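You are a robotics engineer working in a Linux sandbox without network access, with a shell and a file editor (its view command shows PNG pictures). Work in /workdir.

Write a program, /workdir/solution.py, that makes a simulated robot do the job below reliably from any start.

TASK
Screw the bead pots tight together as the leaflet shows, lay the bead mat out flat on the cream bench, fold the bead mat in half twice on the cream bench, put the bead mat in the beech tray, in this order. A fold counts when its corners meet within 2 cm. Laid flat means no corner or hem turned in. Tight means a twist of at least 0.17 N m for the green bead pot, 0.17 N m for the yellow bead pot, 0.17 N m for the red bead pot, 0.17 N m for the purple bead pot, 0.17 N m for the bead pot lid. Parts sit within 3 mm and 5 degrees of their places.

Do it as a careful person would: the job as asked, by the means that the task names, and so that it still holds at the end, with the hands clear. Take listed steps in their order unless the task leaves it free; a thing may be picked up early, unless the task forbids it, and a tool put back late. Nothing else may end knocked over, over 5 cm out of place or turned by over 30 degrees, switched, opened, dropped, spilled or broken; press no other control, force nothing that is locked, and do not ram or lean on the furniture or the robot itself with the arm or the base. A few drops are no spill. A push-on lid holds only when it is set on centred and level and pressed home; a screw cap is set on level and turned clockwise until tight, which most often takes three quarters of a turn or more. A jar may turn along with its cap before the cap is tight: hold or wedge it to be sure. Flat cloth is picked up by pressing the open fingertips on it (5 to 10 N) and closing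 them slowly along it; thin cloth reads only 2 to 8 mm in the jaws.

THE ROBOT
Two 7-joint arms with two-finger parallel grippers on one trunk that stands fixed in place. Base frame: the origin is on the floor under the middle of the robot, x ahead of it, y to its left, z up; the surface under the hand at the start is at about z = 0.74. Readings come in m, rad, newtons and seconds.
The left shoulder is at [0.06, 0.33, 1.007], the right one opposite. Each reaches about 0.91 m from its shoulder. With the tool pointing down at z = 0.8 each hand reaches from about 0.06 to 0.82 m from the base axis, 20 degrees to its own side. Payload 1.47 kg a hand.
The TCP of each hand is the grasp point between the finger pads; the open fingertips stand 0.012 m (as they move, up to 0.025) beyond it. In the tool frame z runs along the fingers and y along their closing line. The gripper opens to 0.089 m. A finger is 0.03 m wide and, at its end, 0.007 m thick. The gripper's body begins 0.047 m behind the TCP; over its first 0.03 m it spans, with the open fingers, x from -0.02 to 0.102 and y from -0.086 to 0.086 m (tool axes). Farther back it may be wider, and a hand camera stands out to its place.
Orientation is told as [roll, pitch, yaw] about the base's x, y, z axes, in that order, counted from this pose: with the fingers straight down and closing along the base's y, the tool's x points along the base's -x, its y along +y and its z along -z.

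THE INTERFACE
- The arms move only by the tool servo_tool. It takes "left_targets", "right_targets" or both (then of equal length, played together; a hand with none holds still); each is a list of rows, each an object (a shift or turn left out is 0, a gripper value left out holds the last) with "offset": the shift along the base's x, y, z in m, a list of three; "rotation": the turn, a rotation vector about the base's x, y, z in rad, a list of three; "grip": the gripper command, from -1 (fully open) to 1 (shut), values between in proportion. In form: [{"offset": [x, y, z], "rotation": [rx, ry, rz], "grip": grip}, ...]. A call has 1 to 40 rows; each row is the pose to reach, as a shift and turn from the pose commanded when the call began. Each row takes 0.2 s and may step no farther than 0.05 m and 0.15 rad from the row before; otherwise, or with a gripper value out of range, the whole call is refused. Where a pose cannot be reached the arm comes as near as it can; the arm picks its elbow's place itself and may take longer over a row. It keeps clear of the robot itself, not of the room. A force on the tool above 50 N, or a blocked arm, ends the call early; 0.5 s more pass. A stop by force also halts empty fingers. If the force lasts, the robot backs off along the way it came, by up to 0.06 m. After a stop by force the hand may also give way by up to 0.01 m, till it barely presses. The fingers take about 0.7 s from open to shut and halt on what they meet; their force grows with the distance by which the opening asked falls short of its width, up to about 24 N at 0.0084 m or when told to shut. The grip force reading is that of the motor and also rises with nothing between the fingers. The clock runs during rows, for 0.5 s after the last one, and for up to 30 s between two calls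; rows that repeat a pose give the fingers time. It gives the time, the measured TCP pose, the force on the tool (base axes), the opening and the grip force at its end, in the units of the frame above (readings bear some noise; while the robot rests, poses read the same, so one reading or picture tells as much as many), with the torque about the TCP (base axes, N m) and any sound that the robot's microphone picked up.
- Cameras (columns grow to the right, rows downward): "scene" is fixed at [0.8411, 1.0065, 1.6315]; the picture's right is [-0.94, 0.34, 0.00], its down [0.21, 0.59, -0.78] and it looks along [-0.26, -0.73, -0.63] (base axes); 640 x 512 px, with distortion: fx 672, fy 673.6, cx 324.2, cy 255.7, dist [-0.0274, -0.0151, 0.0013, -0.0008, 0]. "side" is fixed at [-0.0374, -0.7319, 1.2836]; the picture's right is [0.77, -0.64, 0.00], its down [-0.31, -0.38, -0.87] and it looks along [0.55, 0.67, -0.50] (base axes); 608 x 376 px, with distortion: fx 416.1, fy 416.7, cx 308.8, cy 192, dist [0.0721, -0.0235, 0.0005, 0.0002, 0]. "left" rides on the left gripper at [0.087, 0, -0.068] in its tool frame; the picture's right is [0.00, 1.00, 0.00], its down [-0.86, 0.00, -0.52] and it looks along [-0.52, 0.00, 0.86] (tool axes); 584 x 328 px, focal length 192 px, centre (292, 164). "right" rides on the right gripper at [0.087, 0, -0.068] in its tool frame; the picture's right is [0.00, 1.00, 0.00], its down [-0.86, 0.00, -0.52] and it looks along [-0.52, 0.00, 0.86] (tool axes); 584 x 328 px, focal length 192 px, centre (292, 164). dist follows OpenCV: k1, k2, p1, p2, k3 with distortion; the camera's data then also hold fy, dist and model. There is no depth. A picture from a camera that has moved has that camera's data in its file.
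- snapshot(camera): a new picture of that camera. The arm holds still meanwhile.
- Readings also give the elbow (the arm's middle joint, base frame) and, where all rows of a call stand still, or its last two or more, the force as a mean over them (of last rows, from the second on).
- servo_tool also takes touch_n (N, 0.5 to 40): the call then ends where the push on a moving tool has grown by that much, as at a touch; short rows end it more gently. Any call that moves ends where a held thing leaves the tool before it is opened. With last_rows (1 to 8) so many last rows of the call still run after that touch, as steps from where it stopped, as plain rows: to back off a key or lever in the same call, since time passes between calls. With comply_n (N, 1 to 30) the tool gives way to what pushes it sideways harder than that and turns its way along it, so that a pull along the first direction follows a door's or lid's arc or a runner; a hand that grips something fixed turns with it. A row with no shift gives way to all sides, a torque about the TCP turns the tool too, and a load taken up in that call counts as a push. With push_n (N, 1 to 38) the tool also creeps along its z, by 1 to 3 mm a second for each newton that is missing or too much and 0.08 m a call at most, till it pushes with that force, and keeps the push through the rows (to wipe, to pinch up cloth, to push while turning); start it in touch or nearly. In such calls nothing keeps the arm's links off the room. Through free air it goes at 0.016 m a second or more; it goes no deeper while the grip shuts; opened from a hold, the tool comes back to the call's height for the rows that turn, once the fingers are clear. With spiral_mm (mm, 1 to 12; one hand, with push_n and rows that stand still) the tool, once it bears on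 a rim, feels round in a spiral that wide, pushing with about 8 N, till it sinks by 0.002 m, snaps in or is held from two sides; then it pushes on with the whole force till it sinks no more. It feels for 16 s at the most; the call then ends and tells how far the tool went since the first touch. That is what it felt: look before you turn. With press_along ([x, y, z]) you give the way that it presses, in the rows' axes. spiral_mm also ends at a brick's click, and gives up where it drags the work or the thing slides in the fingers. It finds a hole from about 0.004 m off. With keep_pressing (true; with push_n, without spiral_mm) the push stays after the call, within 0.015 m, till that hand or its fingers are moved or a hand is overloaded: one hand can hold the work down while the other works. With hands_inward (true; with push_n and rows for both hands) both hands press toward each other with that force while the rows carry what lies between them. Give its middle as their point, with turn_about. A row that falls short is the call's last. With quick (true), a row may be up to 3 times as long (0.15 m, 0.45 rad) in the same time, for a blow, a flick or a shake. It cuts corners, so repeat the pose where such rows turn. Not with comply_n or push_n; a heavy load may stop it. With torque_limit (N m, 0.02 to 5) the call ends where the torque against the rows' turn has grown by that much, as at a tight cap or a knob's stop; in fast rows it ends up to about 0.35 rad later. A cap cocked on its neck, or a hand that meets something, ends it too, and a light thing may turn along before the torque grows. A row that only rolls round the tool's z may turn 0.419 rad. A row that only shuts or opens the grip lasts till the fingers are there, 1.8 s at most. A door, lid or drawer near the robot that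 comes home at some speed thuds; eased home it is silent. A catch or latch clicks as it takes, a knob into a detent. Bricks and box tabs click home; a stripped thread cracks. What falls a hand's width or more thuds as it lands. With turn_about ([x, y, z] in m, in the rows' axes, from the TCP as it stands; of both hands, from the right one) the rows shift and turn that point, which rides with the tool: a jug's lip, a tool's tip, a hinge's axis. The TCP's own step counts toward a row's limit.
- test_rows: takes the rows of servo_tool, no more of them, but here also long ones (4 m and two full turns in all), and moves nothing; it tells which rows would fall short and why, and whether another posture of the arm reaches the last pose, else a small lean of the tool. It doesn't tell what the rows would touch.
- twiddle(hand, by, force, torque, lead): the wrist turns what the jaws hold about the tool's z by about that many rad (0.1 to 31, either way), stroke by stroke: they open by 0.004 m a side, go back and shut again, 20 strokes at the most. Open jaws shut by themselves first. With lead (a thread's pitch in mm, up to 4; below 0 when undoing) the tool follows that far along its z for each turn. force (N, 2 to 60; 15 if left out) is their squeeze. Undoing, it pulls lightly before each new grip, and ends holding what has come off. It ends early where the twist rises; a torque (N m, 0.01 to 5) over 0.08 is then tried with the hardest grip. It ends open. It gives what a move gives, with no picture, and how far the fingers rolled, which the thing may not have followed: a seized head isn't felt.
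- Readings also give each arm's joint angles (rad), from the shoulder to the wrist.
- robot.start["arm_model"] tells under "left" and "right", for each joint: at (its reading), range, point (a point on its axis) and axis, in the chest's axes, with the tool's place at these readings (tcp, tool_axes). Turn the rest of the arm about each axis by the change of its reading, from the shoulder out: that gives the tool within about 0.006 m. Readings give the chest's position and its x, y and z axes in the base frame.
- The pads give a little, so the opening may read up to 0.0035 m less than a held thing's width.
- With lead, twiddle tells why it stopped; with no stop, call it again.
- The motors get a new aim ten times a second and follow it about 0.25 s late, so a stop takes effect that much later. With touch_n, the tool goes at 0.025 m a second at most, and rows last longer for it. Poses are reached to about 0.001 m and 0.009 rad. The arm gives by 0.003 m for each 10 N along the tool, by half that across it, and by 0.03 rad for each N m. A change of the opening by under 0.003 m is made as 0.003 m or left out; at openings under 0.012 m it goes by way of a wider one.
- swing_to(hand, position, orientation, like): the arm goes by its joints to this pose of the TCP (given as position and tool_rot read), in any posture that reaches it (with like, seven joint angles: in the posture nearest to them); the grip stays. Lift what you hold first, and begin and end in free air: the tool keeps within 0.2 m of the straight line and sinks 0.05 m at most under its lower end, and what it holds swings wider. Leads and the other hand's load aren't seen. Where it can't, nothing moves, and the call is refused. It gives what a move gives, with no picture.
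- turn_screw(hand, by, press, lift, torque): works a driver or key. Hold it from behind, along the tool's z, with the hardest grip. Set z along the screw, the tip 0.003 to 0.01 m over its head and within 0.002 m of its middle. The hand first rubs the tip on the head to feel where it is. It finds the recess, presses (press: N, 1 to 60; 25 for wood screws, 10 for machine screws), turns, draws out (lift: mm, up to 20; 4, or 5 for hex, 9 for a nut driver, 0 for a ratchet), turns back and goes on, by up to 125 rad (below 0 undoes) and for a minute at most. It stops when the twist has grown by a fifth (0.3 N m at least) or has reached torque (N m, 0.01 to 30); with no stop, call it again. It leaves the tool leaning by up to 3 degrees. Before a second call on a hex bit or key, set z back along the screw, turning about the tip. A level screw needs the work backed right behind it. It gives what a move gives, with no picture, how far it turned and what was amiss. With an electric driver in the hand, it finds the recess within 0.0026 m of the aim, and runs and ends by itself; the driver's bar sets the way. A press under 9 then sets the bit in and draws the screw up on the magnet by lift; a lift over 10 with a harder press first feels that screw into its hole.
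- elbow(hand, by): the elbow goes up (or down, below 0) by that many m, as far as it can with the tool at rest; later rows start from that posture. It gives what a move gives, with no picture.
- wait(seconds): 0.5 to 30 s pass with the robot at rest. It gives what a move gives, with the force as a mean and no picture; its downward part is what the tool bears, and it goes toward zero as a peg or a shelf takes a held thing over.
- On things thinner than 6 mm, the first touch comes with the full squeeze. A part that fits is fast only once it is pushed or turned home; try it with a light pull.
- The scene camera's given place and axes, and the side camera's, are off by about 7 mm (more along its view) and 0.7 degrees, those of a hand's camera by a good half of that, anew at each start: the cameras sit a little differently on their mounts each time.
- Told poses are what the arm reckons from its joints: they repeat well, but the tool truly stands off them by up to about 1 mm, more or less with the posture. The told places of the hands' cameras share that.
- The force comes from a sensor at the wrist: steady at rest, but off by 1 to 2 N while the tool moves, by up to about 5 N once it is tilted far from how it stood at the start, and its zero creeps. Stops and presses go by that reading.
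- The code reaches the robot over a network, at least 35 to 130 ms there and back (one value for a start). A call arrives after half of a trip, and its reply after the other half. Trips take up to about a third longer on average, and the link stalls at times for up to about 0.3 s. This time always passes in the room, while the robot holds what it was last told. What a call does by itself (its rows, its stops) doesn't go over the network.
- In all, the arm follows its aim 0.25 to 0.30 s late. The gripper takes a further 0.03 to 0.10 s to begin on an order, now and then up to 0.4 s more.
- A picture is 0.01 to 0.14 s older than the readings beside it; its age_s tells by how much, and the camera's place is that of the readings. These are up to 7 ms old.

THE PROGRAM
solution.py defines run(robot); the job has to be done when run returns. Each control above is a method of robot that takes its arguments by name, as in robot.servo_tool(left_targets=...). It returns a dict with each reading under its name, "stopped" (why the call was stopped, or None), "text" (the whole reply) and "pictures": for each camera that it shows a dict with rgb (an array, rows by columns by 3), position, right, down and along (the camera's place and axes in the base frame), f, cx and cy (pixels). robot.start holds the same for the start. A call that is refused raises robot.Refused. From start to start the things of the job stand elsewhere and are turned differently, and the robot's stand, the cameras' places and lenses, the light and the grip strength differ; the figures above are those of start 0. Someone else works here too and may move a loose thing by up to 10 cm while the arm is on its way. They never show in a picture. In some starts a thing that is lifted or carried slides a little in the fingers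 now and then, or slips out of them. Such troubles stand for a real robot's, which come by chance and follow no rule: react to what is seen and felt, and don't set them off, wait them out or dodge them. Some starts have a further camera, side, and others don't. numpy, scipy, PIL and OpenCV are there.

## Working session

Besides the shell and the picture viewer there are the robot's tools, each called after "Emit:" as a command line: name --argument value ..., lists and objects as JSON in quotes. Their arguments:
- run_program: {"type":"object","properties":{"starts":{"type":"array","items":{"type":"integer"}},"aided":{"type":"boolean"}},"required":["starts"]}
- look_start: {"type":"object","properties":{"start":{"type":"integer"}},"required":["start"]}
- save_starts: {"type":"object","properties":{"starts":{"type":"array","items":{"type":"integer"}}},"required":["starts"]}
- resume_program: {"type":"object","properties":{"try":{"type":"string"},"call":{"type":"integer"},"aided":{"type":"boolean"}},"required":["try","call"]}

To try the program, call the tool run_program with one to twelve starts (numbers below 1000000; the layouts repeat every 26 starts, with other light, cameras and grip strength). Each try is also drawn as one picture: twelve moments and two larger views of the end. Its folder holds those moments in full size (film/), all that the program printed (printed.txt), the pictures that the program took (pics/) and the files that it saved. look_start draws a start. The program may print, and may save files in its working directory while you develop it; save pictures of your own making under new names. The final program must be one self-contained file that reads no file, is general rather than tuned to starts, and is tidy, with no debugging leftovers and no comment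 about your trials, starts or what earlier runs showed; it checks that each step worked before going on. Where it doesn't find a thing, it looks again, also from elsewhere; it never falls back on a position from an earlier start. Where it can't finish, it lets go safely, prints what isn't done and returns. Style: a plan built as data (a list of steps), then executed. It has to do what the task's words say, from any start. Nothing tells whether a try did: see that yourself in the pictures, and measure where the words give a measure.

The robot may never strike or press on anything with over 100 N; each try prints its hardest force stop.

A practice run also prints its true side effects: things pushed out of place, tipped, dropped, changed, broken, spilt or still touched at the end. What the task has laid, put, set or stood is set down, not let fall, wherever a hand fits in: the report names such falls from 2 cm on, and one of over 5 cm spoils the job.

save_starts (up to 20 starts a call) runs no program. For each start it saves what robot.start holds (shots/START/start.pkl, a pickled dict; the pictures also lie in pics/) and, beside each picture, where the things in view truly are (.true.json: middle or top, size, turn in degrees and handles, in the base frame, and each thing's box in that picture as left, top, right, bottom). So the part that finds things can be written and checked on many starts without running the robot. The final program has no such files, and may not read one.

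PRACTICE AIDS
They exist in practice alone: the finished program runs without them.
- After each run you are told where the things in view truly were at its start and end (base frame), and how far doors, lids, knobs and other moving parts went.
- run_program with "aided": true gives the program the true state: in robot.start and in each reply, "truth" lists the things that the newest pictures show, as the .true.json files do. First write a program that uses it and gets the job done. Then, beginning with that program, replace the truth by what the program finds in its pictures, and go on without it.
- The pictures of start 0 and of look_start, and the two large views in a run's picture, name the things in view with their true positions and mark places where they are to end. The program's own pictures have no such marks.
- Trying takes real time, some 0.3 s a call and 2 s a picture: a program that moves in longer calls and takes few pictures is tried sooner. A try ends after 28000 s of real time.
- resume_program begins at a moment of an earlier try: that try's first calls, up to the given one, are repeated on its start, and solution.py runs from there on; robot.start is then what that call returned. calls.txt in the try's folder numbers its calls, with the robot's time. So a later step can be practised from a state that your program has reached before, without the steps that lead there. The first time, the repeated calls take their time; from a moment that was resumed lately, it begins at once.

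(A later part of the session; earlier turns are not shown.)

View /workdir/view/s.png

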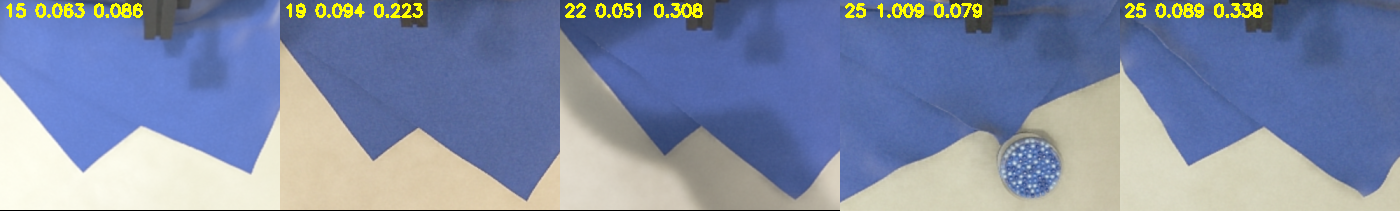

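```bash
cd /workdir/dev; wc -l src/*.py x/*.py; cat src/70_cloth.py
```

```text
    73 src/00_head.py
   215 src/10_motion.py
   141 src/20_view.py
   245 src/30_find.py
    89 src/35_shape.py
   124 src/40_scene.py
   193 src/50_worker.py
   350 src/60_pots.py
   233 src/70_cloth.py
   234 src/80_mat.py
    31 src/90_plan.py
    12 x/a1.py
    10 x/a2.py
    14 x/a3.py
    14 x/a4.py
     7 x/b1.py
    31 x/bed.py
    13 x/e1.py
    21 x/e2.py
    14 x/e3.py
     4 x/full.py
    13 x/lib.py
  2081 total
# ---------------------------------------------------------------- handling the mat

PINCHED, DRAG_HEIGHT = 0.001, 0.031
ALONG_X, ALONG_Y = np.eye(2)


@dataclass(frozen=True)
class Pinch:
    """Where the fingers meet and which way they open; if it is one-sided, only the finger ahead moves."""
    xy: np.ndarray
    across: np.ndarray
    width: float = 0.04
    one_sided: bool = False

    @property
    def slide(self):
        """The hand's shift for each unit by which the jaws open."""
        return self.across / 2 * self.one_sided


def bring_hands(worker, poses):
    """Brings one or both hands to their poses through free air; a hand that is in the way goes first."""
    arms = worker.arms
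    for side in sorted(poses, key=lambda side: -dist(poses[side].at, arms.at(other_side(side)))):
        other = other_side(side)
        if dist(poses[side].at[:2], arms.at(other)[:2]) < 0.2 and not pinching(worker, other) and (
                other not in poses or dist(poses[other].at, arms.at(other)) > 0.01):
            worker.rest(other)
        worker.travel(side, poses[side], settle=0)


def look_down(worker, spots, height=0.25):
    """Views of the bench from above, {side: place to look at}."""
    poses = {}
    for side, xy in spots.items():
        pose = Pose(above((max(xy[0] + 0.07, 0.22 + 0.8 * height), xy[1]), height), 0.0, 0.4, 0.0)
        while not reaches(side, pose):
            pose = pose.over(pose.at[:2] + 0.02 * unit(SHOULDER[side][:2] - pose.at[:2]), pitch=pose.pitch * 0.85)
        poses[side] = replace(pose, yaw=float(np.clip(0.0, *yaw_range(side, pose.at))))
    bring_hands(worker, poses)
    worker.arms.follow({side: [pose] for side, pose in poses.items()}, settle=1)
    return [worker.look(side) for side in spots]


def outline_of_mat(worker, views, height=0.002):
    scene = worker.scene
    shape = Shape(views, Grid(scene.bench.low - 0.04, scene.bench.high - (0.06, 0.0), 0.002), height)
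    if shape.found:
        scene.note_mat(shape.grid.value(shape.mask, scene.grid.points) > 0.5)
    show(worker, views, shape)  # dev
    return shape


def see_mat(worker, height=0.002):
    """Looks at the mat with both hands empty, from more places till all of it is seen."""
    scene, views = worker.scene, []
    for forward, aside in ((0.0, 0.0), (-0.06, 0.06), (0.05, -0.06), (0.0, 0.35), (0.0, -0.35)):
        x, y = scene.mat_at + (forward, aside)
        sides = [side for side in SIDES if OUTWARD[side] * y > -0.22]
        views += look_down(worker, {side: (x, y + OUTWARD[side] * 0.13 * (len(sides) - 1)) for side in sides})
        shape = outline_of_mat(worker, views, height)
        if shape.whole:
            break
    if not shape.found:
        raise Trouble("the bead mat is nowhere to be seen")
    return shape


def pinching(worker, side):
    return side in worker.pinches and worker.arms.opening(side) > PINCHED


def touch_poses(worker, spots, width):
    """Poses with the fingertips just over the bench, {side: (place, way in which the jaws open)}, that have room."""
    def options(side, xy, across):
        yaws = yaws_like(side, xy, heading(across) + math.pi / 2, math.pi)
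        return [leaned(side, Pose(above(xy, tip_length(width) + 0.004), yaw, width=width)) for yaw in yaws]

    def cost(poses):
        balls = {side: hand_balls([pose], width)[0] for side, pose in poses.items()}
        gap = min(worker.scene.gap(own[own[:, 3] > 0.01]).min() for own in balls.values())
        balls = {side: balls.get(side, worker.balls(side)) for side in SIDES}
        return (100 * max(0.02 - gap, 0) + 100 * max(0.04 - apart(*balls.values()).min(), 0)
                + 0.1 * sum(abs(pose.yaw - OUTWARD[side] * 1.2) for side, pose in poses.items()))

    choices = itertools.product(*(options(side, *spot) for side, spot in spots.items()))
    return min((dict(zip(spots, poses)) for poses in choices), key=cost)


def touch_down(worker, poses, floor=0.0):
    bring_hands(worker, {side: pose.raised(0.07) for side, pose in poses.items()})
    worker.arms.follow({side: [pose.raised(floor)] for side, pose in poses.items()}, step=0.02, settle=1)


def work_jaws(arms, slides, widths, force):
    """Presses the fingertips on and takes the jaws through some openings, while each hand slides along."""
    arms.call("servo_tool", push_n=force, **{
        f"{side}_targets": [{}] * 4 + [{"grip": grip_value(width), "offset": [*(slide * (width - widths[0])), 0.0]}
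                                       for width in (*widths[1:], widths[-1])] for side, slide in slides.items()})


def pinch(worker, pinches, force=8, floor=0.0):
    """Pinches the mat, {side: Pinch}; a hand that comes up empty tries once more, wider and harder."""
    arms = worker.arms
    for wider in (0.0, 0.015):
        empty = {side: grip for side, grip in pinches.items() if not pinching(worker, side)}
        if empty:
            width = max(grip.width for grip in empty.values()) + wider
            touch_down(worker, touch_poses(worker, {side: (grip.xy + grip.slide * width, grip.across)
                                                    for side, grip in empty.items()}, width), floor)
            work_jaws(arms, {side: grip.slide for side, grip in empty.items()}, np.linspace(width, 0, 8),
                      force + 2 * bool(wider))
            worker.pinches.update(empty)
            arms.follow({side: [arms.pose(side).raised(0.012)] for side in empty}, step=0.012)
            note("pinched", {side: (arms.opening(side), round(arms.pose(side).height, 4)) for side in empty})  # dev
    if not all(pinching(worker, side) for side in pinches):
        raise Setback("the bead mat could not be pinched")


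def move_mat(worker, paths, step=0.03, settle=0):
    """Takes the pinching hands through lists of poses."""
    stopped = worker.arms.follow({side: [leaned(side, replace(pose, width=None)) for pose in poses]
                                  for side, poses in paths.items()}, step=step, settle=settle)
    if stopped not in (None, "out of reach") or not all(pinching(worker, side) for side in paths):
        raise Setback("the bead mat slipped from the fingers")


def turned_yaw(side, xy, yaw):
    """The yaw in the wrist's range that is the same as a yaw, or nearest to it."""
    low, high = yaw_range(side, xy)
    return float(np.clip((low + high) / 2 + wrap(yaw - (low + high) / 2), low - 0.15, high + 0.15))


def hang_by_one(worker, side, xy, height, turn):
    """Lifts the mat with one hand and lets it hang over a place, turned by an angle."""
    pose = worker.arms.pose(side)
    lifted = pose.over(pose.at, height)
    move_mat(worker, {side: [lifted, lifted.over(xy, yaw=turned_yaw(side, xy, pose.yaw + turn))]}, settle=3)


def hang_by_two(worker, length, longest=0.0, tension=1.2):
    """Lifts the mat with both hands, hangs it before the bench's edge and draws it taut; returns the span."""
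    arms, scene = worker.arms, worker.scene
    poses = {side: arms.pose(side) for side in SIDES}
    line = (poses["left"].at - poses["right"].at)[:2]
    turn, span = wrap(math.pi / 2 - heading(line)), np.linalg.norm(line) - 0.012 * bool(longest)
    middle, height = np.array([scene.bench.low[0] - 0.045, mat_line(scene)]), length + 0.05

    def hanging():
        return {side: [Pose(above(middle + OUTWARD[side] * span / 2 * ALONG_Y, height), poses[side].yaw + turn)]
                for side in SIDES}

    def pull():
        return arms.read("right", "ft_force")[1] - arms.read("left", "ft_force")[1]

    move_mat(worker, {side: [poses[side].over(poses[side].at, height * 0.9), *path]
                      for side, path in hanging().items()}, settle=3)
    loose, pulls = pull(), []
    while span < longest and pull() - loose < tension:
        span += 0.005 * tension
        move_mat(worker, hanging(), settle=2)
        pulls.append(round(float(pull() - loose), 1))  # dev
    note("span", span, pulls[-5:], len(pulls))  # dev
    return span


def draw_on(worker, length, depth):
    """Draws the hanging mat over the bench's edge, which wipes its lower hem back, and so far onto the bench."""
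    edge, poses = worker.scene.bench.low[0], {side: worker.arms.pose(side) for side in SIDES}
    stations = ((-0.045, length - 0.025), (length - 0.06, DRAG_HEIGHT + 0.012), (depth, DRAG_HEIGHT))
    note("hung", mat_state(True))  # dev
    move_mat(worker, {side: [pose.over((edge + ahead, pose.at[1]), height) for ahead, height in stations]
                      for side, pose in poses.items()}, step=0.022, settle=1)
    worker.scene.mat_at = np.array([edge + depth - length / 2, mat_line(worker.scene)])
    note("laid", mat_state(True))  # dev


def lay_down(worker, side, way, run):
    """Lowers the mat that hangs from one hand while moving along a way, so that it trails behind."""
    pose = worker.arms.pose(side)
    stations = ((0.0, pose.height - 0.015), (0.12, pose.height - 0.055), (run - 0.04, DRAG_HEIGHT + 0.008), (run, DRAG_HEIGHT))
    note("hung", mat_state(True))  # dev
    move_mat(worker, {side: [pose.over(pose.at[:2] + way * ahead, height) for ahead, height in stations]},
             step=0.025, settle=1)
    worker.scene.mat_at = pose.at[:2] + way * (run - pose.height / 2)
    note("laid", mat_state(True))  # dev


def spread_out(worker, sides):
    """Lets go by opening the fingertips on the bench, which draws the pleat out again."""
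    arms, slides = worker.arms, {}
    for side in sides:
        across = toward(arms.pose(side).yaw + math.pi / 2)
        outward = np.sign(across @ (arms.at(side) - arms.at(other_side(side)))[:2])
        slides[side] = outward * across / 2 * worker.pinches.pop(side).one_sided
    arms.follow({side: [arms.pose(side).over(arms.at(side), tip_length(0) + 0.003)] for side in sides}, step=0.01)
    work_jaws(arms, slides, np.linspace(0, 0.05, 7), 5)
    arms.follow({side: [arms.pose(side).raised(0.08)] for side in sides}, step=0.03)


def slip_off(worker, way, wipe):
    """Lets go of a fold; the trailing finger stays where it is, then wipes the pleat over."""
    arms, width = worker.arms, 0.027
    rows = [{"grip": grip_value(width * share), "offset": [*(way * width / 2 * share), 0.0]} for share in (0.33, 0.66, 1, 1)]
    rows += [{"offset": [*(way * (width / 2 + wipe * share)), rise]}
             for share, rise in ((0.33, 0.002), (0.66, 0.004), (1, 0.008), (1, 0.04), (1, 0.075))]
    arms.call("servo_tool", **{f"{side}_targets": rows for side in worker.pinches})
    worker.pinches.clear()


def abandon_mat(worker):
    """Lowers what the hands still hold of the mat, lets go and lifts them clear."""
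    arms = worker.arms
    for side in [side for side in SIDES if pinching(worker, side)]:
        aside = arms.at(side)[:2] + OUTWARD[side] * 0.2 * arms.pose(side).height * ALONG_Y
        arms.go(side, leaned(side, arms.pose(side).over(aside, 0.05)), step=0.025, touch_n=10)
        arms.grip(side, 0.04)
    worker.pinches.clear()
    for side in SIDES:
        if arms.pose(side).height < 0.12:
            arms.go(side, arms.pose(side).over(arms.at(side), 0.12))


def stroke(worker, strokes):
    """Presses the shut fingertips on the mat and draws them along, {side: (start, shift)}."""
    arms = worker.arms
    touch_down(worker, touch_poses(worker, strokes, 0.0), -0.002)
    arms.call("servo_tool", push_n=4, **{
        f"{side}_targets": [{}] * 5 + [{"offset": [*(share * shift), 0.0]} for share in np.linspace(0, 1, 7)]
        for side, (_, shift) in strokes.items()})
    arms.follow({side: [arms.pose(side).raised(0.07)] for side in strokes}, step=0.03)
```

```bash
cd /workdir/dev; cat src/80_mat.py src/90_plan.py
```

```text
# ---------------------------------------------------------------- laying the mat flat

FOLD2, ROUNDS = (0.04, 10), 24
MAT_DIAGONAL = math.hypot(MAT_LONG, MAT_SHORT)
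TIP_DEPTH = 0.035


def square_to(way):
    return np.array([-way[1], way[0]])


def tip_pinch(xy, inward):
    return Pinch(xy + TIP_DEPTH * inward, square_to(inward), 0.044)


def hem_pinch(tip, partner):
    """A pinch by a corner that closes along the hem which leads to another corner."""
    along, other = tip.arms_toward(partner)
    inward = square_to(along) * np.sign(square_to(along) @ other)
    return Pinch(tip.xy + 0.046 * along + 0.018 * inward, -along, 0.04, one_sided=True)


def loose_tip(worker, shape):
    """The tip of a heap that is most likely a corner of the mat and that the left hand can get at."""
    scene = worker.scene

    def merit(tip):
        inside = tip.xy + TIP_DEPTH * tip.inward
        cramped = max(0.06 - scene.gap(np.array([*above(inside, 0.02), 0.0])), 0, scene.bench.outside(inside) + 0.02)
        return (dist(tip.xy, shape.centre) - 0.04 * max(tip.angle - 1.6, 0) - 3 * cramped
                + 3 * min(spare_reach("left", above(inside, 0.03)), 0))

    return max(shape.tips(widest=math.pi), key=merit)


def trail_out(worker, tip):
    """Hangs the mat by a tip and trails it out to the left; returns the tip at its far end."""
    arms, scene = worker.arms, worker.scene
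    end = np.array([scene.bench.low[0] + 0.14, min(scene.bench.high[1] - 0.07, mat_line(scene) + 0.36)])
    worker.rest("right")
    pinch(worker, {"left": tip_pinch(tip.xy, tip.inward)})
    hang_by_one(worker, "left", end - 0.52 * ALONG_Y, MAT_DIAGONAL + 0.005, -math.pi / 2 - heading(tip.inward))
    lay_down(worker, "left", ALONG_Y, 0.52)
    shape = outline_of_mat(worker, look_down(worker, {"right": end - 0.36 * ALONG_Y}))
    if not shape.found:
        raise Setback("the bead mat's far end is not to be seen")
    return max(shape.tips(widest=math.pi), key=lambda far: dist(far.xy, arms.at("left")[:2]))


def hem_shows(view, start, way):
    """How clearly a thin dark line, that of a hem lying on the mat, runs from a place along a way."""
    along, aside = np.meshgrid(np.arange(0.008, 0.088, 0.001), np.arange(-0.012, 0.0121, 0.0006), indexing="ij")
    light = view.sample(view.light, above(start + along[..., None] * way + aside[..., None] * square_to(way), 0.003))
    dark = ndimage.gaussian_filter(light, (2, 1.6), order=(0, 2))[:, 5:-5]
    best = dark[0] - 0.002 * np.abs(np.arange(dark.shape[1]) - dark.shape[1] // 2)
    for row in dark[3::3]:
        best = ndimage.maximum_filter1d(best, 3) + row
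    return float(best.max())


def upper_peak(worker, shape, ends):
    """Of a mat folded on its diagonal, the free corner that lies on top and the hand on its side."""
    peaks = {}
    for side in SIDES:
        outward = OUTWARD[side]
        expected = ends[other_side(side)] - outward * TIP_DEPTH * ALONG_Y + MAT_LONG * unit((-MAT_SHORT, outward * MAT_LONG))
        tips = [tip for tip in shape.tips(widest=2.0) if dist(tip.xy, expected) < 0.065]
        if tips:
            peaks[side] = min(tips, key=lambda tip: dist(tip.xy, expected))
    if not peaks:
        raise Setback("no corner of the bead mat lies free")
    clearness = dict.fromkeys(peaks, 0.0)
    if len(peaks) == 2 and peaks["left"].xy[1] - peaks["right"].xy[1] > 0.04:
        between = shape.rim[(shape.rim[:, 1] < peaks["left"].xy[1]) & (shape.rim[:, 1] > peaks["right"].xy[1])
                            & (shape.rim[:, 0] < ends["left"][0] - 0.06)]
        notch = between[np.argmax(between[:, 0])]
        view, = look_down(worker, {"right": notch + (0.01, 0.0)}, 0.11)
        clearness = {side: hem_shows(view, notch, unit(notch - tip.xy)) for side, tip in peaks.items()}
        show_notch(view, notch, peaks, clearness)  # dev
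    side = max(clearness, key=clearness.get)
    return side, peaks[side]


def unfurl(worker, shape):
    """Finds a diagonal by letting the mat hang, and from that a long hem, by which it lays the mat out."""
    arms = worker.arms
    tip = trail_out(worker, loose_tip(worker, shape))
    note("kite", dist(tip.xy, arms.at("left")[:2]), tip.angle)  # dev
    pinch(worker, {"right": tip_pinch(tip.xy, unit(tip.inward + unit(arms.at("left")[:2] - tip.xy)))})
    span = hang_by_two(worker, 0.21, MAT_DIAGONAL - 2 * TIP_DEPTH - 0.008, 2.0)
    draw_on(worker, 0.21, 0.28)
    if span < 0.31:
        spread_out(worker, SIDES)
        return
    ends = {side: arms.at(side)[:2] for side in SIDES}
    spread_out(worker, ["right"])
    shape = outline_of_mat(worker, look_down(worker, {"right": worker.scene.mat_at - (0.04, 0.02)}))
    side, peak = upper_peak(worker, shape, ends)
    if side == "left":
        pinch(worker, {"right": Pinch(ends["right"], ALONG_X, 0.044)})
        spread_out(worker, ["left"])
        shape = outline_of_mat(worker, look_down(worker, {"left": peak.xy}))
        peak = min(shape.tips(widest=math.pi), key=lambda tip: dist(tip.xy, peak.xy))
    pinch(worker, {side: hem_pinch(peak, ends[other_side(side)])})
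    lay_by_hem(worker)


def lay_by_hem(worker):
    """Lays the mat out by the long hem that the hands hold."""
    hang_by_two(worker, MAT_SHORT - 0.015, MAT_LONG - 0.06)
    draw_on(worker, MAT_SHORT - 0.015, 0.295)
    spread_out(worker, SIDES)


def free_hem(shape):
    """Two corners, the left one first, with a long hem lying straight between them; or None."""
    def flaw(pair):
        bends = [math.acos(min(tip.arms_toward(other.xy)[0] @ unit(other.xy - tip.xy), 1)) for tip, other in (pair, pair[::-1])]
        return (sum(bends) + sum(abs(tip.angle - math.pi / 2) for tip in pair)
                + 25 * abs(dist(pair[0].xy, pair[1].xy) - MAT_LONG + 0.005))

    pair = min(itertools.combinations(shape.tips(), 2), key=flaw, default=None)
    note("hem", pair and flaw(pair))  # dev
    return sorted(pair, key=lambda tip: -tip.xy[1]) if pair and flaw(pair) < 1.7 else None


def lay_again(worker, hem):
    left, right = hem
    pinch(worker, {"left": hem_pinch(left, right.xy), "right": hem_pinch(right, left.xy)})
    lay_by_hem(worker)


def smooth(worker, shape, far):
    """Draws the two corners of the near or the far hem apart."""
    left, right = shape.corners[[3, 2] if far else [0, 1]]
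    strokes = {}
    for side, corner, other in (("left", left, right), ("right", right, left)):
        outward = unit(corner - shape.centre)
        strokes[side] = corner - 0.022 * outward, 0.035 * unit(unit(corner - other) + 0.5 * outward)
    stroke(worker, strokes)


def lies_flat(scene, shape):
    """Whether the outline is the whole mat's, with no corner or hem missing from it, and is on the bench."""
    short = np.tile((MAT_LONG, MAT_SHORT), 2) - shape.sides
    note("flat?", round(shape.share, 3), (short * 1000).round(), round(shape.dents * 1000))  # dev
    return shape.share > 0.95 and short.max() < 0.013 and shape.dents < 0.009 and scene.bench.outside(shape.rim).max() < 0


def lay_flat(worker):
    """Works on the mat, by the gentlest means that its outline allows, till it lies flat."""
    strokes, far, fresh = 0, True, False
    for _ in range(ROUNDS):
        shape = see_mat(worker)
        if lies_flat(worker.scene, shape):
            return
        try:
            if shape.share > 0.78 and strokes < 4 and worker.scene.bench.outside(shape.corners).max() < 0:
                far = not far if strokes else shape.sides[2] < shape.sides[0]
                strokes += 1
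                smooth(worker, shape, far)
            elif (fresh or shape.share > 0.6) and (hem := free_hem(shape)):
                strokes, fresh = 0, False
                lay_again(worker, hem)
            else:
                strokes, fresh = 0, True
                unfurl(worker, shape)
        except Setback as setback:
            note("setback", setback)  # dev
            abandon_mat(worker)
    raise Trouble("the bead mat would not lie flat")


# ---------------------------------------------------------------- folding the mat and putting it away

def folded_to(shape, size):
    """Whether an outline is that of a neat packet of this size; layers that miss each other make it larger."""
    over = shape.box.size - size
    note("folded?", (over * 1000).round(1), round(shape.share, 3), round(shape.dents * 1000))  # dev
    return True


def fold_lengthwise(worker):
    """Lifts the mat by its middle line, so that the halves hang together, and lays it down again."""
    near_left, near_right, far_right, far_left = see_mat(worker).corners
    ends = {"left": (near_left + far_left) / 2, "right": (near_right + far_right) / 2}
    along = unit(ends["left"] - ends["right"])
    pinch(worker, {side: Pinch(end - 0.02 * OUTWARD[side] * along + 0.003 * square_to(along), square_to(along))
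                   for side, end in ends.items()})
    hang_by_two(worker, MAT_SHORT / 2 - 0.01)
    draw_on(worker, MAT_SHORT / 2 - 0.01, 0.24)
    slip_off(worker, ALONG_X, 0.02)
    if not folded_to(see_mat(worker), (MAT_LONG, MAT_SHORT / 2)):
        raise Setback("the corners of the first fold do not meet")


def fold_across(worker):
    """Lifts the strip by its middle and lays it down with the fold toward the tray."""
    scene = worker.scene
    strip = see_mat(worker).box
    end = np.array([np.clip(scene.tray.centre[0], *scene.bench.low[0] + np.array([0.13, 0.25])), mat_line(scene) - 0.08])
    worker.rest("right")
    pinch(worker, {"left": Pinch(strip.centre, toward(strip.yaw), FOLD2[0])}, force=FOLD2[1])
    hang_by_one(worker, "left", end + 0.34 * ALONG_Y, MAT_LONG / 2 + 0.04, math.pi / 2 - strip.yaw)
    lay_down(worker, "left", -ALONG_Y, 0.34)
    slip_off(worker, -ALONG_Y, 0.0)
    if not folded_to(see_mat(worker), (MAT_LONG / 2, MAT_SHORT / 2)):
        raise Setback("the corners of the second fold do not meet")


def put_in_tray(worker):
    """Draws the packet by its fold over the tray's rim, so that its layers trail together."""
    arms, tray = worker.arms, worker.scene.tray
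    packet = see_mat(worker).box
    ways = [(toward(tray.yaw + turn * math.pi / 2), tray.size[turn % 2]) for turn in range(4)]
    way, length = min(ways, key=lambda option: option[0][1])
    spine = packet.place((0.016 - packet.size[0] / 2, 0.0))
    end = tray.centre + way * min(MAT_LONG / 4 - 0.006, length / 2 - 0.035)
    worker.rest("left")
    pinch(worker, {"right": Pinch(spine, -toward(packet.yaw), 0.04, one_sided=True)}, force=4, floor=0.004)
    pose = arms.pose("right")
    over = pose.over(end, yaw=pose.yaw + wrap(heading(-way) - packet.yaw))
    move_mat(worker, {"right": [pose.over(spine - 0.04 * toward(packet.yaw), 0.09), over.over(end - 0.2 * way, 0.09),
                                over.over(end - 0.1 * way, 0.09), over.over(end - 0.02 * way, 0.045),
                                over.over(end, DRAG_HEIGHT + TRAY_FLOOR)]}, step=0.018, settle=1)
    arms.grip("right", 0.025)
    worker.pinches.clear()
    arms.go("right", arms.pose("right").raised(0.08), step=0.02)
    worker.scene.mat_at = tray.centre
    shape = see_mat(worker, TRAY_FLOOR + 0.004)
    note("in tray", tray.outside(shape.rim).max())  # dev
    folded_to(shape, (MAT_LONG / 2, MAT_SHORT / 2))


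# ---------------------------------------------------------------- the plan

@dataclass(frozen=True)
class Step:
    words: str
    action: object
    arguments: tuple = ()


PLAN = [
    Step("find the things on the bench", survey),
    Step(f"stand the {BLUE.name} in the open", stand_base),
    *(Step(f"screw on the {part.name}", screw_on, (part,)) for part in TOWER[1:]),
    Step("tighten the tower and stand it aside", tighten),
    Step("lay the bead mat out flat", lay_flat),
    Step("fold the bead mat once", fold_lengthwise),
    Step("fold the bead mat again", fold_across),
    Step("put the bead mat in the tray", put_in_tray),
]


def run(robot):
    worker = Worker(robot)
    for number, step in enumerate(PLAN):
        note("STEP", step.words)  # dev
        try:
            step.action(worker, *step.arguments)
        except (Trouble, robot.Refused) as trouble:
            print(f"Stopped: {trouble}. Not done: " + "; ".join(left.words for left in PLAN[number:]) + ".")
            return
    print("The job is done.")
```

```bash
cd /workdir/dev; cat src/00_head.py src/10_motion.py src/50_worker.py
```

```text
"""Screw the bead pots into a tower, lay the bead mat flat, fold it twice, put it in the tray."""
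import itertools
import math
from dataclasses import dataclass, replace

import cv2
import numpy as np
from scipy import ndimage, optimize
from scipy.spatial.transform import Rotation

BENCH_Z = 0.74
SIDES = ("left", "right")
SHOULDER = {"left": np.array([0.06, 0.33, 1.007]), "right": np.array([0.06, -0.33, 1.007])}
OUTWARD = {"left": 1.0, "right": -1.0}
FULL_OPENING = 0.0888

BENCH_SIZE = np.array([0.60, 1.22])
LEAFLET_WIDTH, LEAFLET_DEPTH, LEAFLET_HEIGHT = 0.42, 0.195, 0.265
TRAY_SIZE, TRAY_HEIGHT, TRAY_FLOOR, TRAY_HUE = np.array([0.26, 0.23]), 0.025, 0.005, 58
MAT_LONG, MAT_SHORT, MAT_HUE = 0.35, 0.25, -105
POT_RADIUS, BEAD_RADIUS, BEAD_HEIGHT, POT_PITCH = 0.025, 0.021, 0.025, 0.026


@dataclass(frozen=True)
class Part:
    """A pot or the lid; hue and strength are those of its colour against the cream bench."""
    name: str
    hue: float
    strength: float
    height: float = 0.031


BLUE = Part("blue bead pot", -110, 0.60)
LID = Part("bead pot lid", -103, 0.14, 0.013)
TOWER = (BLUE, Part("green bead pot", 178, 0.38), Part("yellow bead pot", 80, 0.55),
         Part("red bead pot", 20, 0.52), Part("purple bead pot", -64, 0.48), LID)


class Trouble(Exception):
    """A step could not be finished."""


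class Setback(Trouble):
    """The mat slipped or came to lie badly, so that some of the work has to be done again."""


def unit(v):
    v = np.asarray(v, float)
    return v / max(np.linalg.norm(v), 1e-9)


def dist(a, b):
    return float(np.linalg.norm(np.asarray(a, float) - np.asarray(b, float)))


def heading(v):
    return math.atan2(v[1], v[0])


def toward(angle):
    return np.array([math.cos(angle), math.sin(angle)])


def wrap(angle):
    return (angle + math.pi) % math.tau - math.pi


def above(xy, height):
    """The point (or points) at a height over the bench."""
    xy = np.asarray(xy, float)[..., :2]
    return np.concatenate([xy, np.broadcast_to(BENCH_Z + np.asarray(height), xy.shape[:-1])[..., None]], -1)


# ---------------------------------------------------------------- moving the arms

TOOL_DOWN = np.diag([-1.0, 1.0, -1.0])
REACH_MARGIN = 0.012
USUAL_POSTURE = {"left": [1.3, -0.45, -0.9, 2.2, -0.4, 1.2, -2.55], "right": [1.2, -0.25, -0.7, 2.2, -0.2, 1.2, -2.55]}


@dataclass(frozen=True)
class Pose:
    """A place of the TCP. Yaw is not wrapped; a positive pitch raises the hand's camera."""
    at: np.ndarray
    yaw: float
    pitch: float = 0.0
    width: float = None
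    roll: float = 0.0

    @property
    def angles(self):
        return np.array([self.roll, self.pitch, self.yaw])

    @property
    def axes(self):
        return Rotation.from_euler("xyz", self.angles).as_matrix() @ TOOL_DOWN

    @property
    def height(self):
        return float(self.at[2] - BENCH_Z)

    def raised(self, by, **changes):
        return replace(self, at=self.at + (0.0, 0.0, by), **changes)

    def over(self, xy, height=None, **changes):
        return replace(self, at=above(xy, self.height if height is None else height), **changes)

    def steps_to(self, goal, step, turn):
        return max(1, math.ceil(dist(self.at, goal.at) / step), math.ceil(dist(self.angles, goal.angles) / turn))

    def blend(self, goal, count):
        """Evenly spaced poses on the way to the goal, which is the last of them."""
        shares = np.arange(1, count + 1)[:, None] / count
        return [Pose(at, yaw, pitch, goal.width, roll) for at, (roll, pitch, yaw) in
                zip(self.at + shares * (goal.at - self.at), self.angles + shares * (goal.angles - self.angles))]


def tip_length(width):
    """How far the fingertips stand beyond the TCP at an opening."""
    return math.sqrt(0.055 ** 2 - (0.0355 - (FULL_OPENING - width) / 2) ** 2) - 0.030


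def grip_value(width):
    return float(np.clip(1 - 2 * width / FULL_OPENING, -1, 1))


def spare_reach(side, at, along=(0.0, 0.0, -1.0)):
    """How much the arm could still stretch with the TCP at a point (or points) and the fingers along a line."""
    along = np.asarray(along)
    out = at - 0.247 * along - SHOULDER[side]
    across = out - (out * along).sum(-1, keepdims=True) * along
    across /= np.maximum(np.linalg.norm(across, axis=-1, keepdims=True), 1e-6)
    return 0.645 - np.linalg.norm(out - 0.076 * across, axis=-1)


def reaches(side, *poses):
    return all(spare_reach(side, pose.at, pose.axes[:, 2]) > REACH_MARGIN for pose in poses)


def leaned(side, pose):
    """An upright pose, with the fingers leaning away from the shoulder as far as the reach demands."""
    ahead = toward(bearing(side, pose.at) - pose.yaw)
    for lean in np.sin(np.arange(0.0, 1.1, 0.05)):
        roll = math.asin(lean * ahead[1])
        leaning = replace(pose, roll=roll, pitch=-math.asin(lean * ahead[0] / math.cos(roll)))
        if reaches(side, leaning):
            break
    return leaning


def bearing(side, xy):
    return heading(np.asarray(xy)[:2] - SHOULDER[side][:2])


def yaw_range(side, xy):
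    """The yaws that the wrist takes with ease over a place, lowest first."""
    ahead = bearing(side, xy)
    ends = ahead + OUTWARD[side] * np.array([0.0, 5.5])
    return float(ends.min()), float(ends.max())


def yaws_like(side, xy, yaw, period=math.tau):
    low, high = yaw_range(side, xy)
    first = low + (yaw - low) % period
    return [float(y) for y in np.arange(first, high + 1e-9, period)]


class Arms:
    """The robot's controls in terms of absolute poses."""

    def __init__(self, robot):
        self.robot = robot
        self.now = robot.start

    def call(self, control, **arguments):
        """Runs a control; returns why it ended early, if it did."""
        self.now = getattr(self.robot, control)(**arguments)
        return self.now["stopped"] or ("out of reach" if "out of reach" in self.now["text"] else None)

    def read(self, side, name):
        return np.array(self.now[f"{side}_{name}"], float)

    def at(self, side):
        return self.read(side, "position")

    def opening(self, side):
        return float(self.read(side, "opening"))

    def axes(self, side):
        return Rotation.from_euler("xyz", self.read(side, "tool_rot")).as_matrix() @ TOOL_DOWN

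    def pose(self, side):
        roll, pitch, yaw = self.read(side, "tool_rot")
        rough = OUTWARD[side] * (self.read(side, "joint angles")[6] + math.pi)
        return Pose(self.at(side), rough + wrap(yaw - rough), pitch, None, roll)

    def sampled(self, paths, step):
        """The paths of one or both hands, cut into rows of equal count."""
        last = {side: self.pose(side) for side in paths}
        rows = {side: [] for side in paths}
        for leg in zip(*paths.values()):
            goals = dict(zip(paths, leg))
            count = max(last[side].steps_to(goal, step, 0.135) for side, goal in goals.items())
            for side, goal in goals.items():
                rows[side] += last[side].blend(goal, count)
            last = goals
        return rows

    def follow(self, paths, step=0.04, settle=0, **options):
        """Moves through lists of poses, {side: [pose, ...]}; returns why it stopped early, if so."""
        rows = {side: poses + poses[-1:] * settle for side, poses in self.sampled(paths, step).items()}
        origin = {side: (self.at(side), self.axes(side)) for side in rows}
        while any(rows.values()):
            count = min(self.rows_in_call(poses, origin[side][1]) for side, poses in rows.items())
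            targets = {f"{side}_targets": [self.row(pose, *origin[side]) for pose in poses[:count]]
                       for side, poses in rows.items()}
            stopped = self.call("servo_tool", **targets, **options)
            if stopped:
                return stopped
            origin = {side: (poses[count - 1].at, poses[count - 1].axes) for side, poses in rows.items()}
            rows = {side: poses[count:] for side, poses in rows.items()}
        return None

    @staticmethod
    def rows_in_call(poses, axes):
        turns = [Rotation.from_matrix(pose.axes @ axes.T).magnitude() for pose in poses[:40]]
        return next((i for i, turn in enumerate(turns) if turn > 2.95), len(turns))

    @staticmethod
    def row(pose, at, axes):
        row = {"offset": (pose.at - at).tolist(),
               "rotation": Rotation.from_matrix(pose.axes @ axes.T).as_rotvec().tolist()}
        if pose.width is not None:
            row["grip"] = grip_value(pose.width)
        return row

    def go(self, side, *poses, **options):
        return self.follow({side: list(poses)}, **options)

    def go_exactly(self, side, pose, step=0.02):
        stopped = self.go(side, pose, step=step, settle=1)
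        if not stopped and dist(self.at(side), pose.at) > 0.0005:
            stopped = self.go(side, pose, settle=1)
        return stopped

    def rows(self, side, rows, **options):
        return self.call("servo_tool", **{f"{side}_targets": rows}, **options)

    def grip(self, side, width):
        self.rows(side, [{"grip": grip_value(width)}])
        return self.opening(side)

    def roll(self, angles, step=0.4, settle=0, **options):
        """Turns upright tools on the spot, {side: angle}, anticlockwise from above if positive."""
        count = max(1, math.ceil(max(map(abs, angles.values())) / step))
        shares = np.minimum(np.arange(1, count + settle + 1) / count, 1)
        return self.call("servo_tool", **{f"{side}_targets": [{"rotation": [0, 0, angle * share]} for share in shares]
                                          for side, angle in angles.items()}, **options)

    def weigh(self, side):
        """The downward pull on a hand at rest."""
        self.rows(side, [{}] * 4)
        return -float(self.read(side, "ft_force")[2])

    def awkward(self, side):
        """Whether the arm stands mirrored or with its elbow locked straight."""
        joints = self.read(side, "joint angles")
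        return joints[3] < 0.25 or abs(wrap(joints[0] - USUAL_POSTURE[side][0])) > 1.9

    def raise_elbow(self, side):
        """Lifts the elbow if it has sagged to one side of the line from the shoulder to the hand."""
        ahead = toward(bearing(side, self.at(side) - 0.247 * self.axes(side)[:, 2]))
        elbow = self.read(side, "elbow") - SHOULDER[side]
        if abs(ahead[0] * elbow[1] - ahead[1] * elbow[0]) > 0.14:
            note("   elbow", side, self.read(side, "elbow"), self.read(side, "joint angles"))  # dev
            self.call("elbow", hand=side, by=max(0.28 - elbow[2], 0.02))
            note("   elbow", side, self.read(side, "elbow"), self.read(side, "joint angles"))  # dev

    def resettle(self, side, at):
        self.call("swing_to", hand=side, position=list(at), orientation=[0.0, 0.0, 0.0], like=USUAL_POSTURE[side])

    def ease(self, side):
        """Takes a push back, so that the arm no longer springs."""
        for _ in range(3):
            if self.read(side, "ft_force")[2] > 2.5:
                self.rows(side, [{}] * 3, push_n=1)


# ---------------------------------------------------------------- the worker

def other_side(side):
    return SIDES[1 - SIDES.index(side)]


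class Worker:
    """The robot together with what it has learnt of the scene."""

    def __init__(self, robot):
        self.arms = Arms(robot)
        self.cameras = {side: Camera(robot.start["pictures"][side]) for side in SIDES}
        self.sightings, self.landmarks = [], {}
        self.scene = None
        self.hang = dict.fromkeys(SIDES, 0.0)
        self.pinches = {}

    def look(self, side):
        view = View(self.arms.robot.snapshot(camera=side)["pictures"][side], self.cameras[side])
        if self.scene:
            view.hide(leaflet_corners(self.scene.leaflet))
        return view

    def balls(self, side):
        return hand_balls([self.arms.pose(side)], self.arms.opening(side), self.hang[side])[0]

    def travel(self, side, goal, settle=1):
        """Moves a hand through free air; returns why it stopped early, if it did."""
        arms = self.arms
        width = max(arms.opening(side), goal.width or 0.0)
        way = route(self.scene, side, arms.pose(side), goal, width, self.hang[side], self.balls(other_side(side)))
        if way is None:
            raise Trouble(f"the {side} hand finds no free way")
        note("travel", side, [(p.at.round(3).tolist(), round(p.yaw, 1)) for p in way])  # dev
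        way = [replace(pose, width=goal.width) for pose in way]
        stopped = arms.go(side, *way, step=0.03 if self.hang[side] else 0.04, settle=settle)
        if stopped == "out of reach" and arms.awkward(side) and not self.hang[side]:
            arms.resettle(side, self.rest_pose(side).at)
        note("   travel end", arms.read(side, "elbow"), arms.read(side, "joint angles"))  # dev
        if not self.hang[side]:
            arms.raise_elbow(side)
        return stopped

    def rest_pose(self, side):
        outward = OUTWARD[side]
        aside = np.clip(outward * self.scene.bench.centre[1] + 0.55, 0.15, 0.6)
        return Pose(above((0.3, outward * aside), 0.23), outward * 0.9, width=FULL_OPENING)

    def rest(self, side):
        if dist(self.arms.at(side), self.rest_pose(side).at) > 0.03:
            self.travel(side, self.rest_pose(side), settle=0)

    def outline(self, view, part, guess):
        return Outline(view, self.scene.stack_of(part), guess)

    def outline_place(self, view, part, guess, reach=0.012):
        """The exact place of a part, or of the tower, that stands near a guess, or None."""
        xy, contrast = self.outline(view, part, guess).fit(reach)
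        DEV["n"] > 13 and note("   fit", part.name, contrast)  # dev
        return xy if contrast > 0.17 and np.abs(xy - guess).max() < reach else None

    def add_sighting(self, view, part, xy):
        landmark = self.landmarks.setdefault(part, len(self.sightings))
        self.sightings.append(Sighting(view, landmark, xy, *self.outline(view, part, xy).stretches(xy)))

    def calibrate(self):
        if self.sightings:
            places = calibrate(list(self.cameras.values()), self.sightings)
            self.scene.places.update({part: places[landmark] for part, landmark in self.landmarks.items()})

    def moved(self, part, xy=None):
        """Notes a part's new place, or that it has none."""
        self.landmarks.pop(part, None)
        self.scene.places.pop(part, None)
        if xy is not None:
            self.scene.places[part] = np.array(xy[:2])

    def recognise(self, views, part, grid):
        free = (self.scene.leaflet.outside(grid.points) > 0.01) & (self.scene.bench.outside(grid.points) < -0.012)
        return spot(views, self.scene.stack_of(part), grid, free)

    def keep_track(self, view, part):
        """Notes it if a view shows that a part was moved; returns how surely it shows the part."""
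        last = self.scene.places[part]
        xy, sure = self.recognise([view], part, Grid.around(last, 0.16, 0.003))
        if dist(xy, last) > 0.03 and sure > 0.6:
            note("moved", part.name, last, xy, sure)  # dev
            self.moved(part, xy)
        return (xy, sure) if dist(xy, self.scene.places[part]) < 0.03 else (last, 0.0)

    def locate(self, side, part, close=False):
        """Looks at a part from where the hand is and keeps track of its neighbours; returns its place or None."""
        view = self.look(side)
        for neighbour, xy in list(self.scene.places.items()):
            if neighbour is not part and dist(xy, self.arms.at(side)[:2]) < 0.2:
                self.keep_track(view, neighbour)
        for neighbour, xy in self.scene.places.items():
            if dist(xy, view.origin[:2]) < dist(self.scene.places[part], view.origin[:2]):
                view.hide(can_corners(xy, self.scene.height(neighbour)))
        if self.hang[side]:
            view.hide(can_corners(self.arms.at(side)[:2], 0.02) + (0, 0, self.arms.pose(side).height - self.hang[side]))
        xy = self.outline_place(view, part, self.scene.places[part], 0.009) if close else None
        if xy is None and not self.hang[side]:
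            rough, sure = self.keep_track(view, part)
            xy = self.outline_place(view, part, rough, 0.014) if sure > 0.42 else None
        if xy is None:
            return None
        if dist(xy, self.scene.places[part]) > 0.005:
            self.moved(part, xy)
        self.add_sighting(view, part, xy)
        self.calibrate()
        self.scene.places[part] = self.outline(view, part, xy).fit(0.004)[0]
        return self.scene.places[part]

    def lookouts(self):
        """Poses from which the hands, between them, see the whole bench."""
        near, middle = self.scene.bench.low[0], self.scene.bench.centre[1]
        for forward, aside in ((0.2, 0.3), (0.2, 0.0), (0.2, -0.3), (0.36, 0.42), (0.36, -0.42), (0.08, 0.12)):
            xy = np.array([near + forward, middle + aside])
            side = "left" if xy[1] > -0.02 else "right"
            while not reaches(side, Pose(above(xy, 0.22), 0.0)):
                xy += 0.02 * unit(SHOULDER[side][:2] - xy)
            yield side, Pose(above(xy, 0.22), bearing(side, xy) + OUTWARD[side] * 0.1, 0.15, FULL_OPENING)

    def search(self, part):
        """Looks round the bench till a part is seen."""
        for side in SIDES:
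            if self.arms.pose(side).height < 0.2:
                self.arms.go(side, self.arms.pose(side).over(self.arms.at(side), 0.21))
        views, grid = [], Grid(self.scene.bench.low, self.scene.bench.high, 0.003)
        for side, pose in self.lookouts():
            self.rest(other_side(side))
            self.travel(side, pose)
            views.append(self.look(side))
            xy, sure = self.recognise(views, part, grid)
            note("search", part.name, xy, sure)  # dev
            if sure > 0.62:
                break
        if sure < 0.35:
            raise Trouble(f"the {part.name} is nowhere to be seen")
        self.moved(part, xy)

    def map_mat(self, views):
        """Notes where the heaped mat lies."""
        scene = self.scene
        covered = fused(views, scene.grid, mat_share, 0.02)[0] > 0.45
        if BLUE in scene.places:
            covered &= np.linalg.norm(scene.grid.points - scene.places[BLUE], axis=-1) > 0.036
        scene.note_mat(largest_patch(covered & (scene.leaflet.outside(scene.grid.points) > 0)))


def survey(worker):
    """Looks over the bench from several sides, finds the things and calibrates the hands' cameras."""
    arms = worker.arms
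    views = [View(arms.robot.start["pictures"][side], worker.cameras[side]) for side in SIDES]
    middle = (arms.at("left")[1] + arms.at("right")[1]) / 2 - 0.04
    for side in SIDES:
        if arms.awkward(side):
            arms.resettle(side, arms.at(side) + (-0.03, OUTWARD[side] * 0.08, 0.05))
    for shift in (0.0, 0.08, -0.08):
        arms.follow({side: [Pose(above((0.42, middle + shift + OUTWARD[side] * 0.3), 0.27), 0.0, 0.25, FULL_OPENING)]
                     for side in SIDES}, settle=1)
        views += [worker.look(side) for side in SIDES]
        arms.follow({side: [Pose(above((0.47, middle + shift - 0.04 + OUTWARD[side] * 0.2), 0.17), OUTWARD[side] * 0.8)]
                     for side in SIDES})
        for turn in (2.2, 1.7):
            arms.roll({side: OUTWARD[side] * turn for side in SIDES}, settle=1)
            views += [worker.look(side) for side in SIDES]
        arms.roll({side: OUTWARD[side] * -2.9 for side in SIDES})
        bench = find_bench(views)
        leaflet, tray = (find(views, bench) if bench else None for find in (find_leaflet, find_tray))
        if leaflet and tray:
            break
    else:
        raise Trouble("the bench, the leaflet or the tray is not to be seen")
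    worker.scene = Scene(bench, leaflet, tray)
    for view in views:
        view.hide(leaflet_corners(leaflet))
    for part in TOWER:
        xy, sure = worker.recognise(views, part, Grid(bench.low, bench.high, 0.003))
        note("survey", part.name, xy, sure, off(part, xy))  # dev
        if sure > 0.45:
            worker.moved(part, xy)
            for view in views:
                if (exact := worker.outline_place(view, part, xy)) is not None:
                    worker.add_sighting(view, part, exact)
    worker.calibrate()
    worker.map_mat(views)
    for part in TOWER:
        if part not in worker.scene.places:
            worker.search(part)
```

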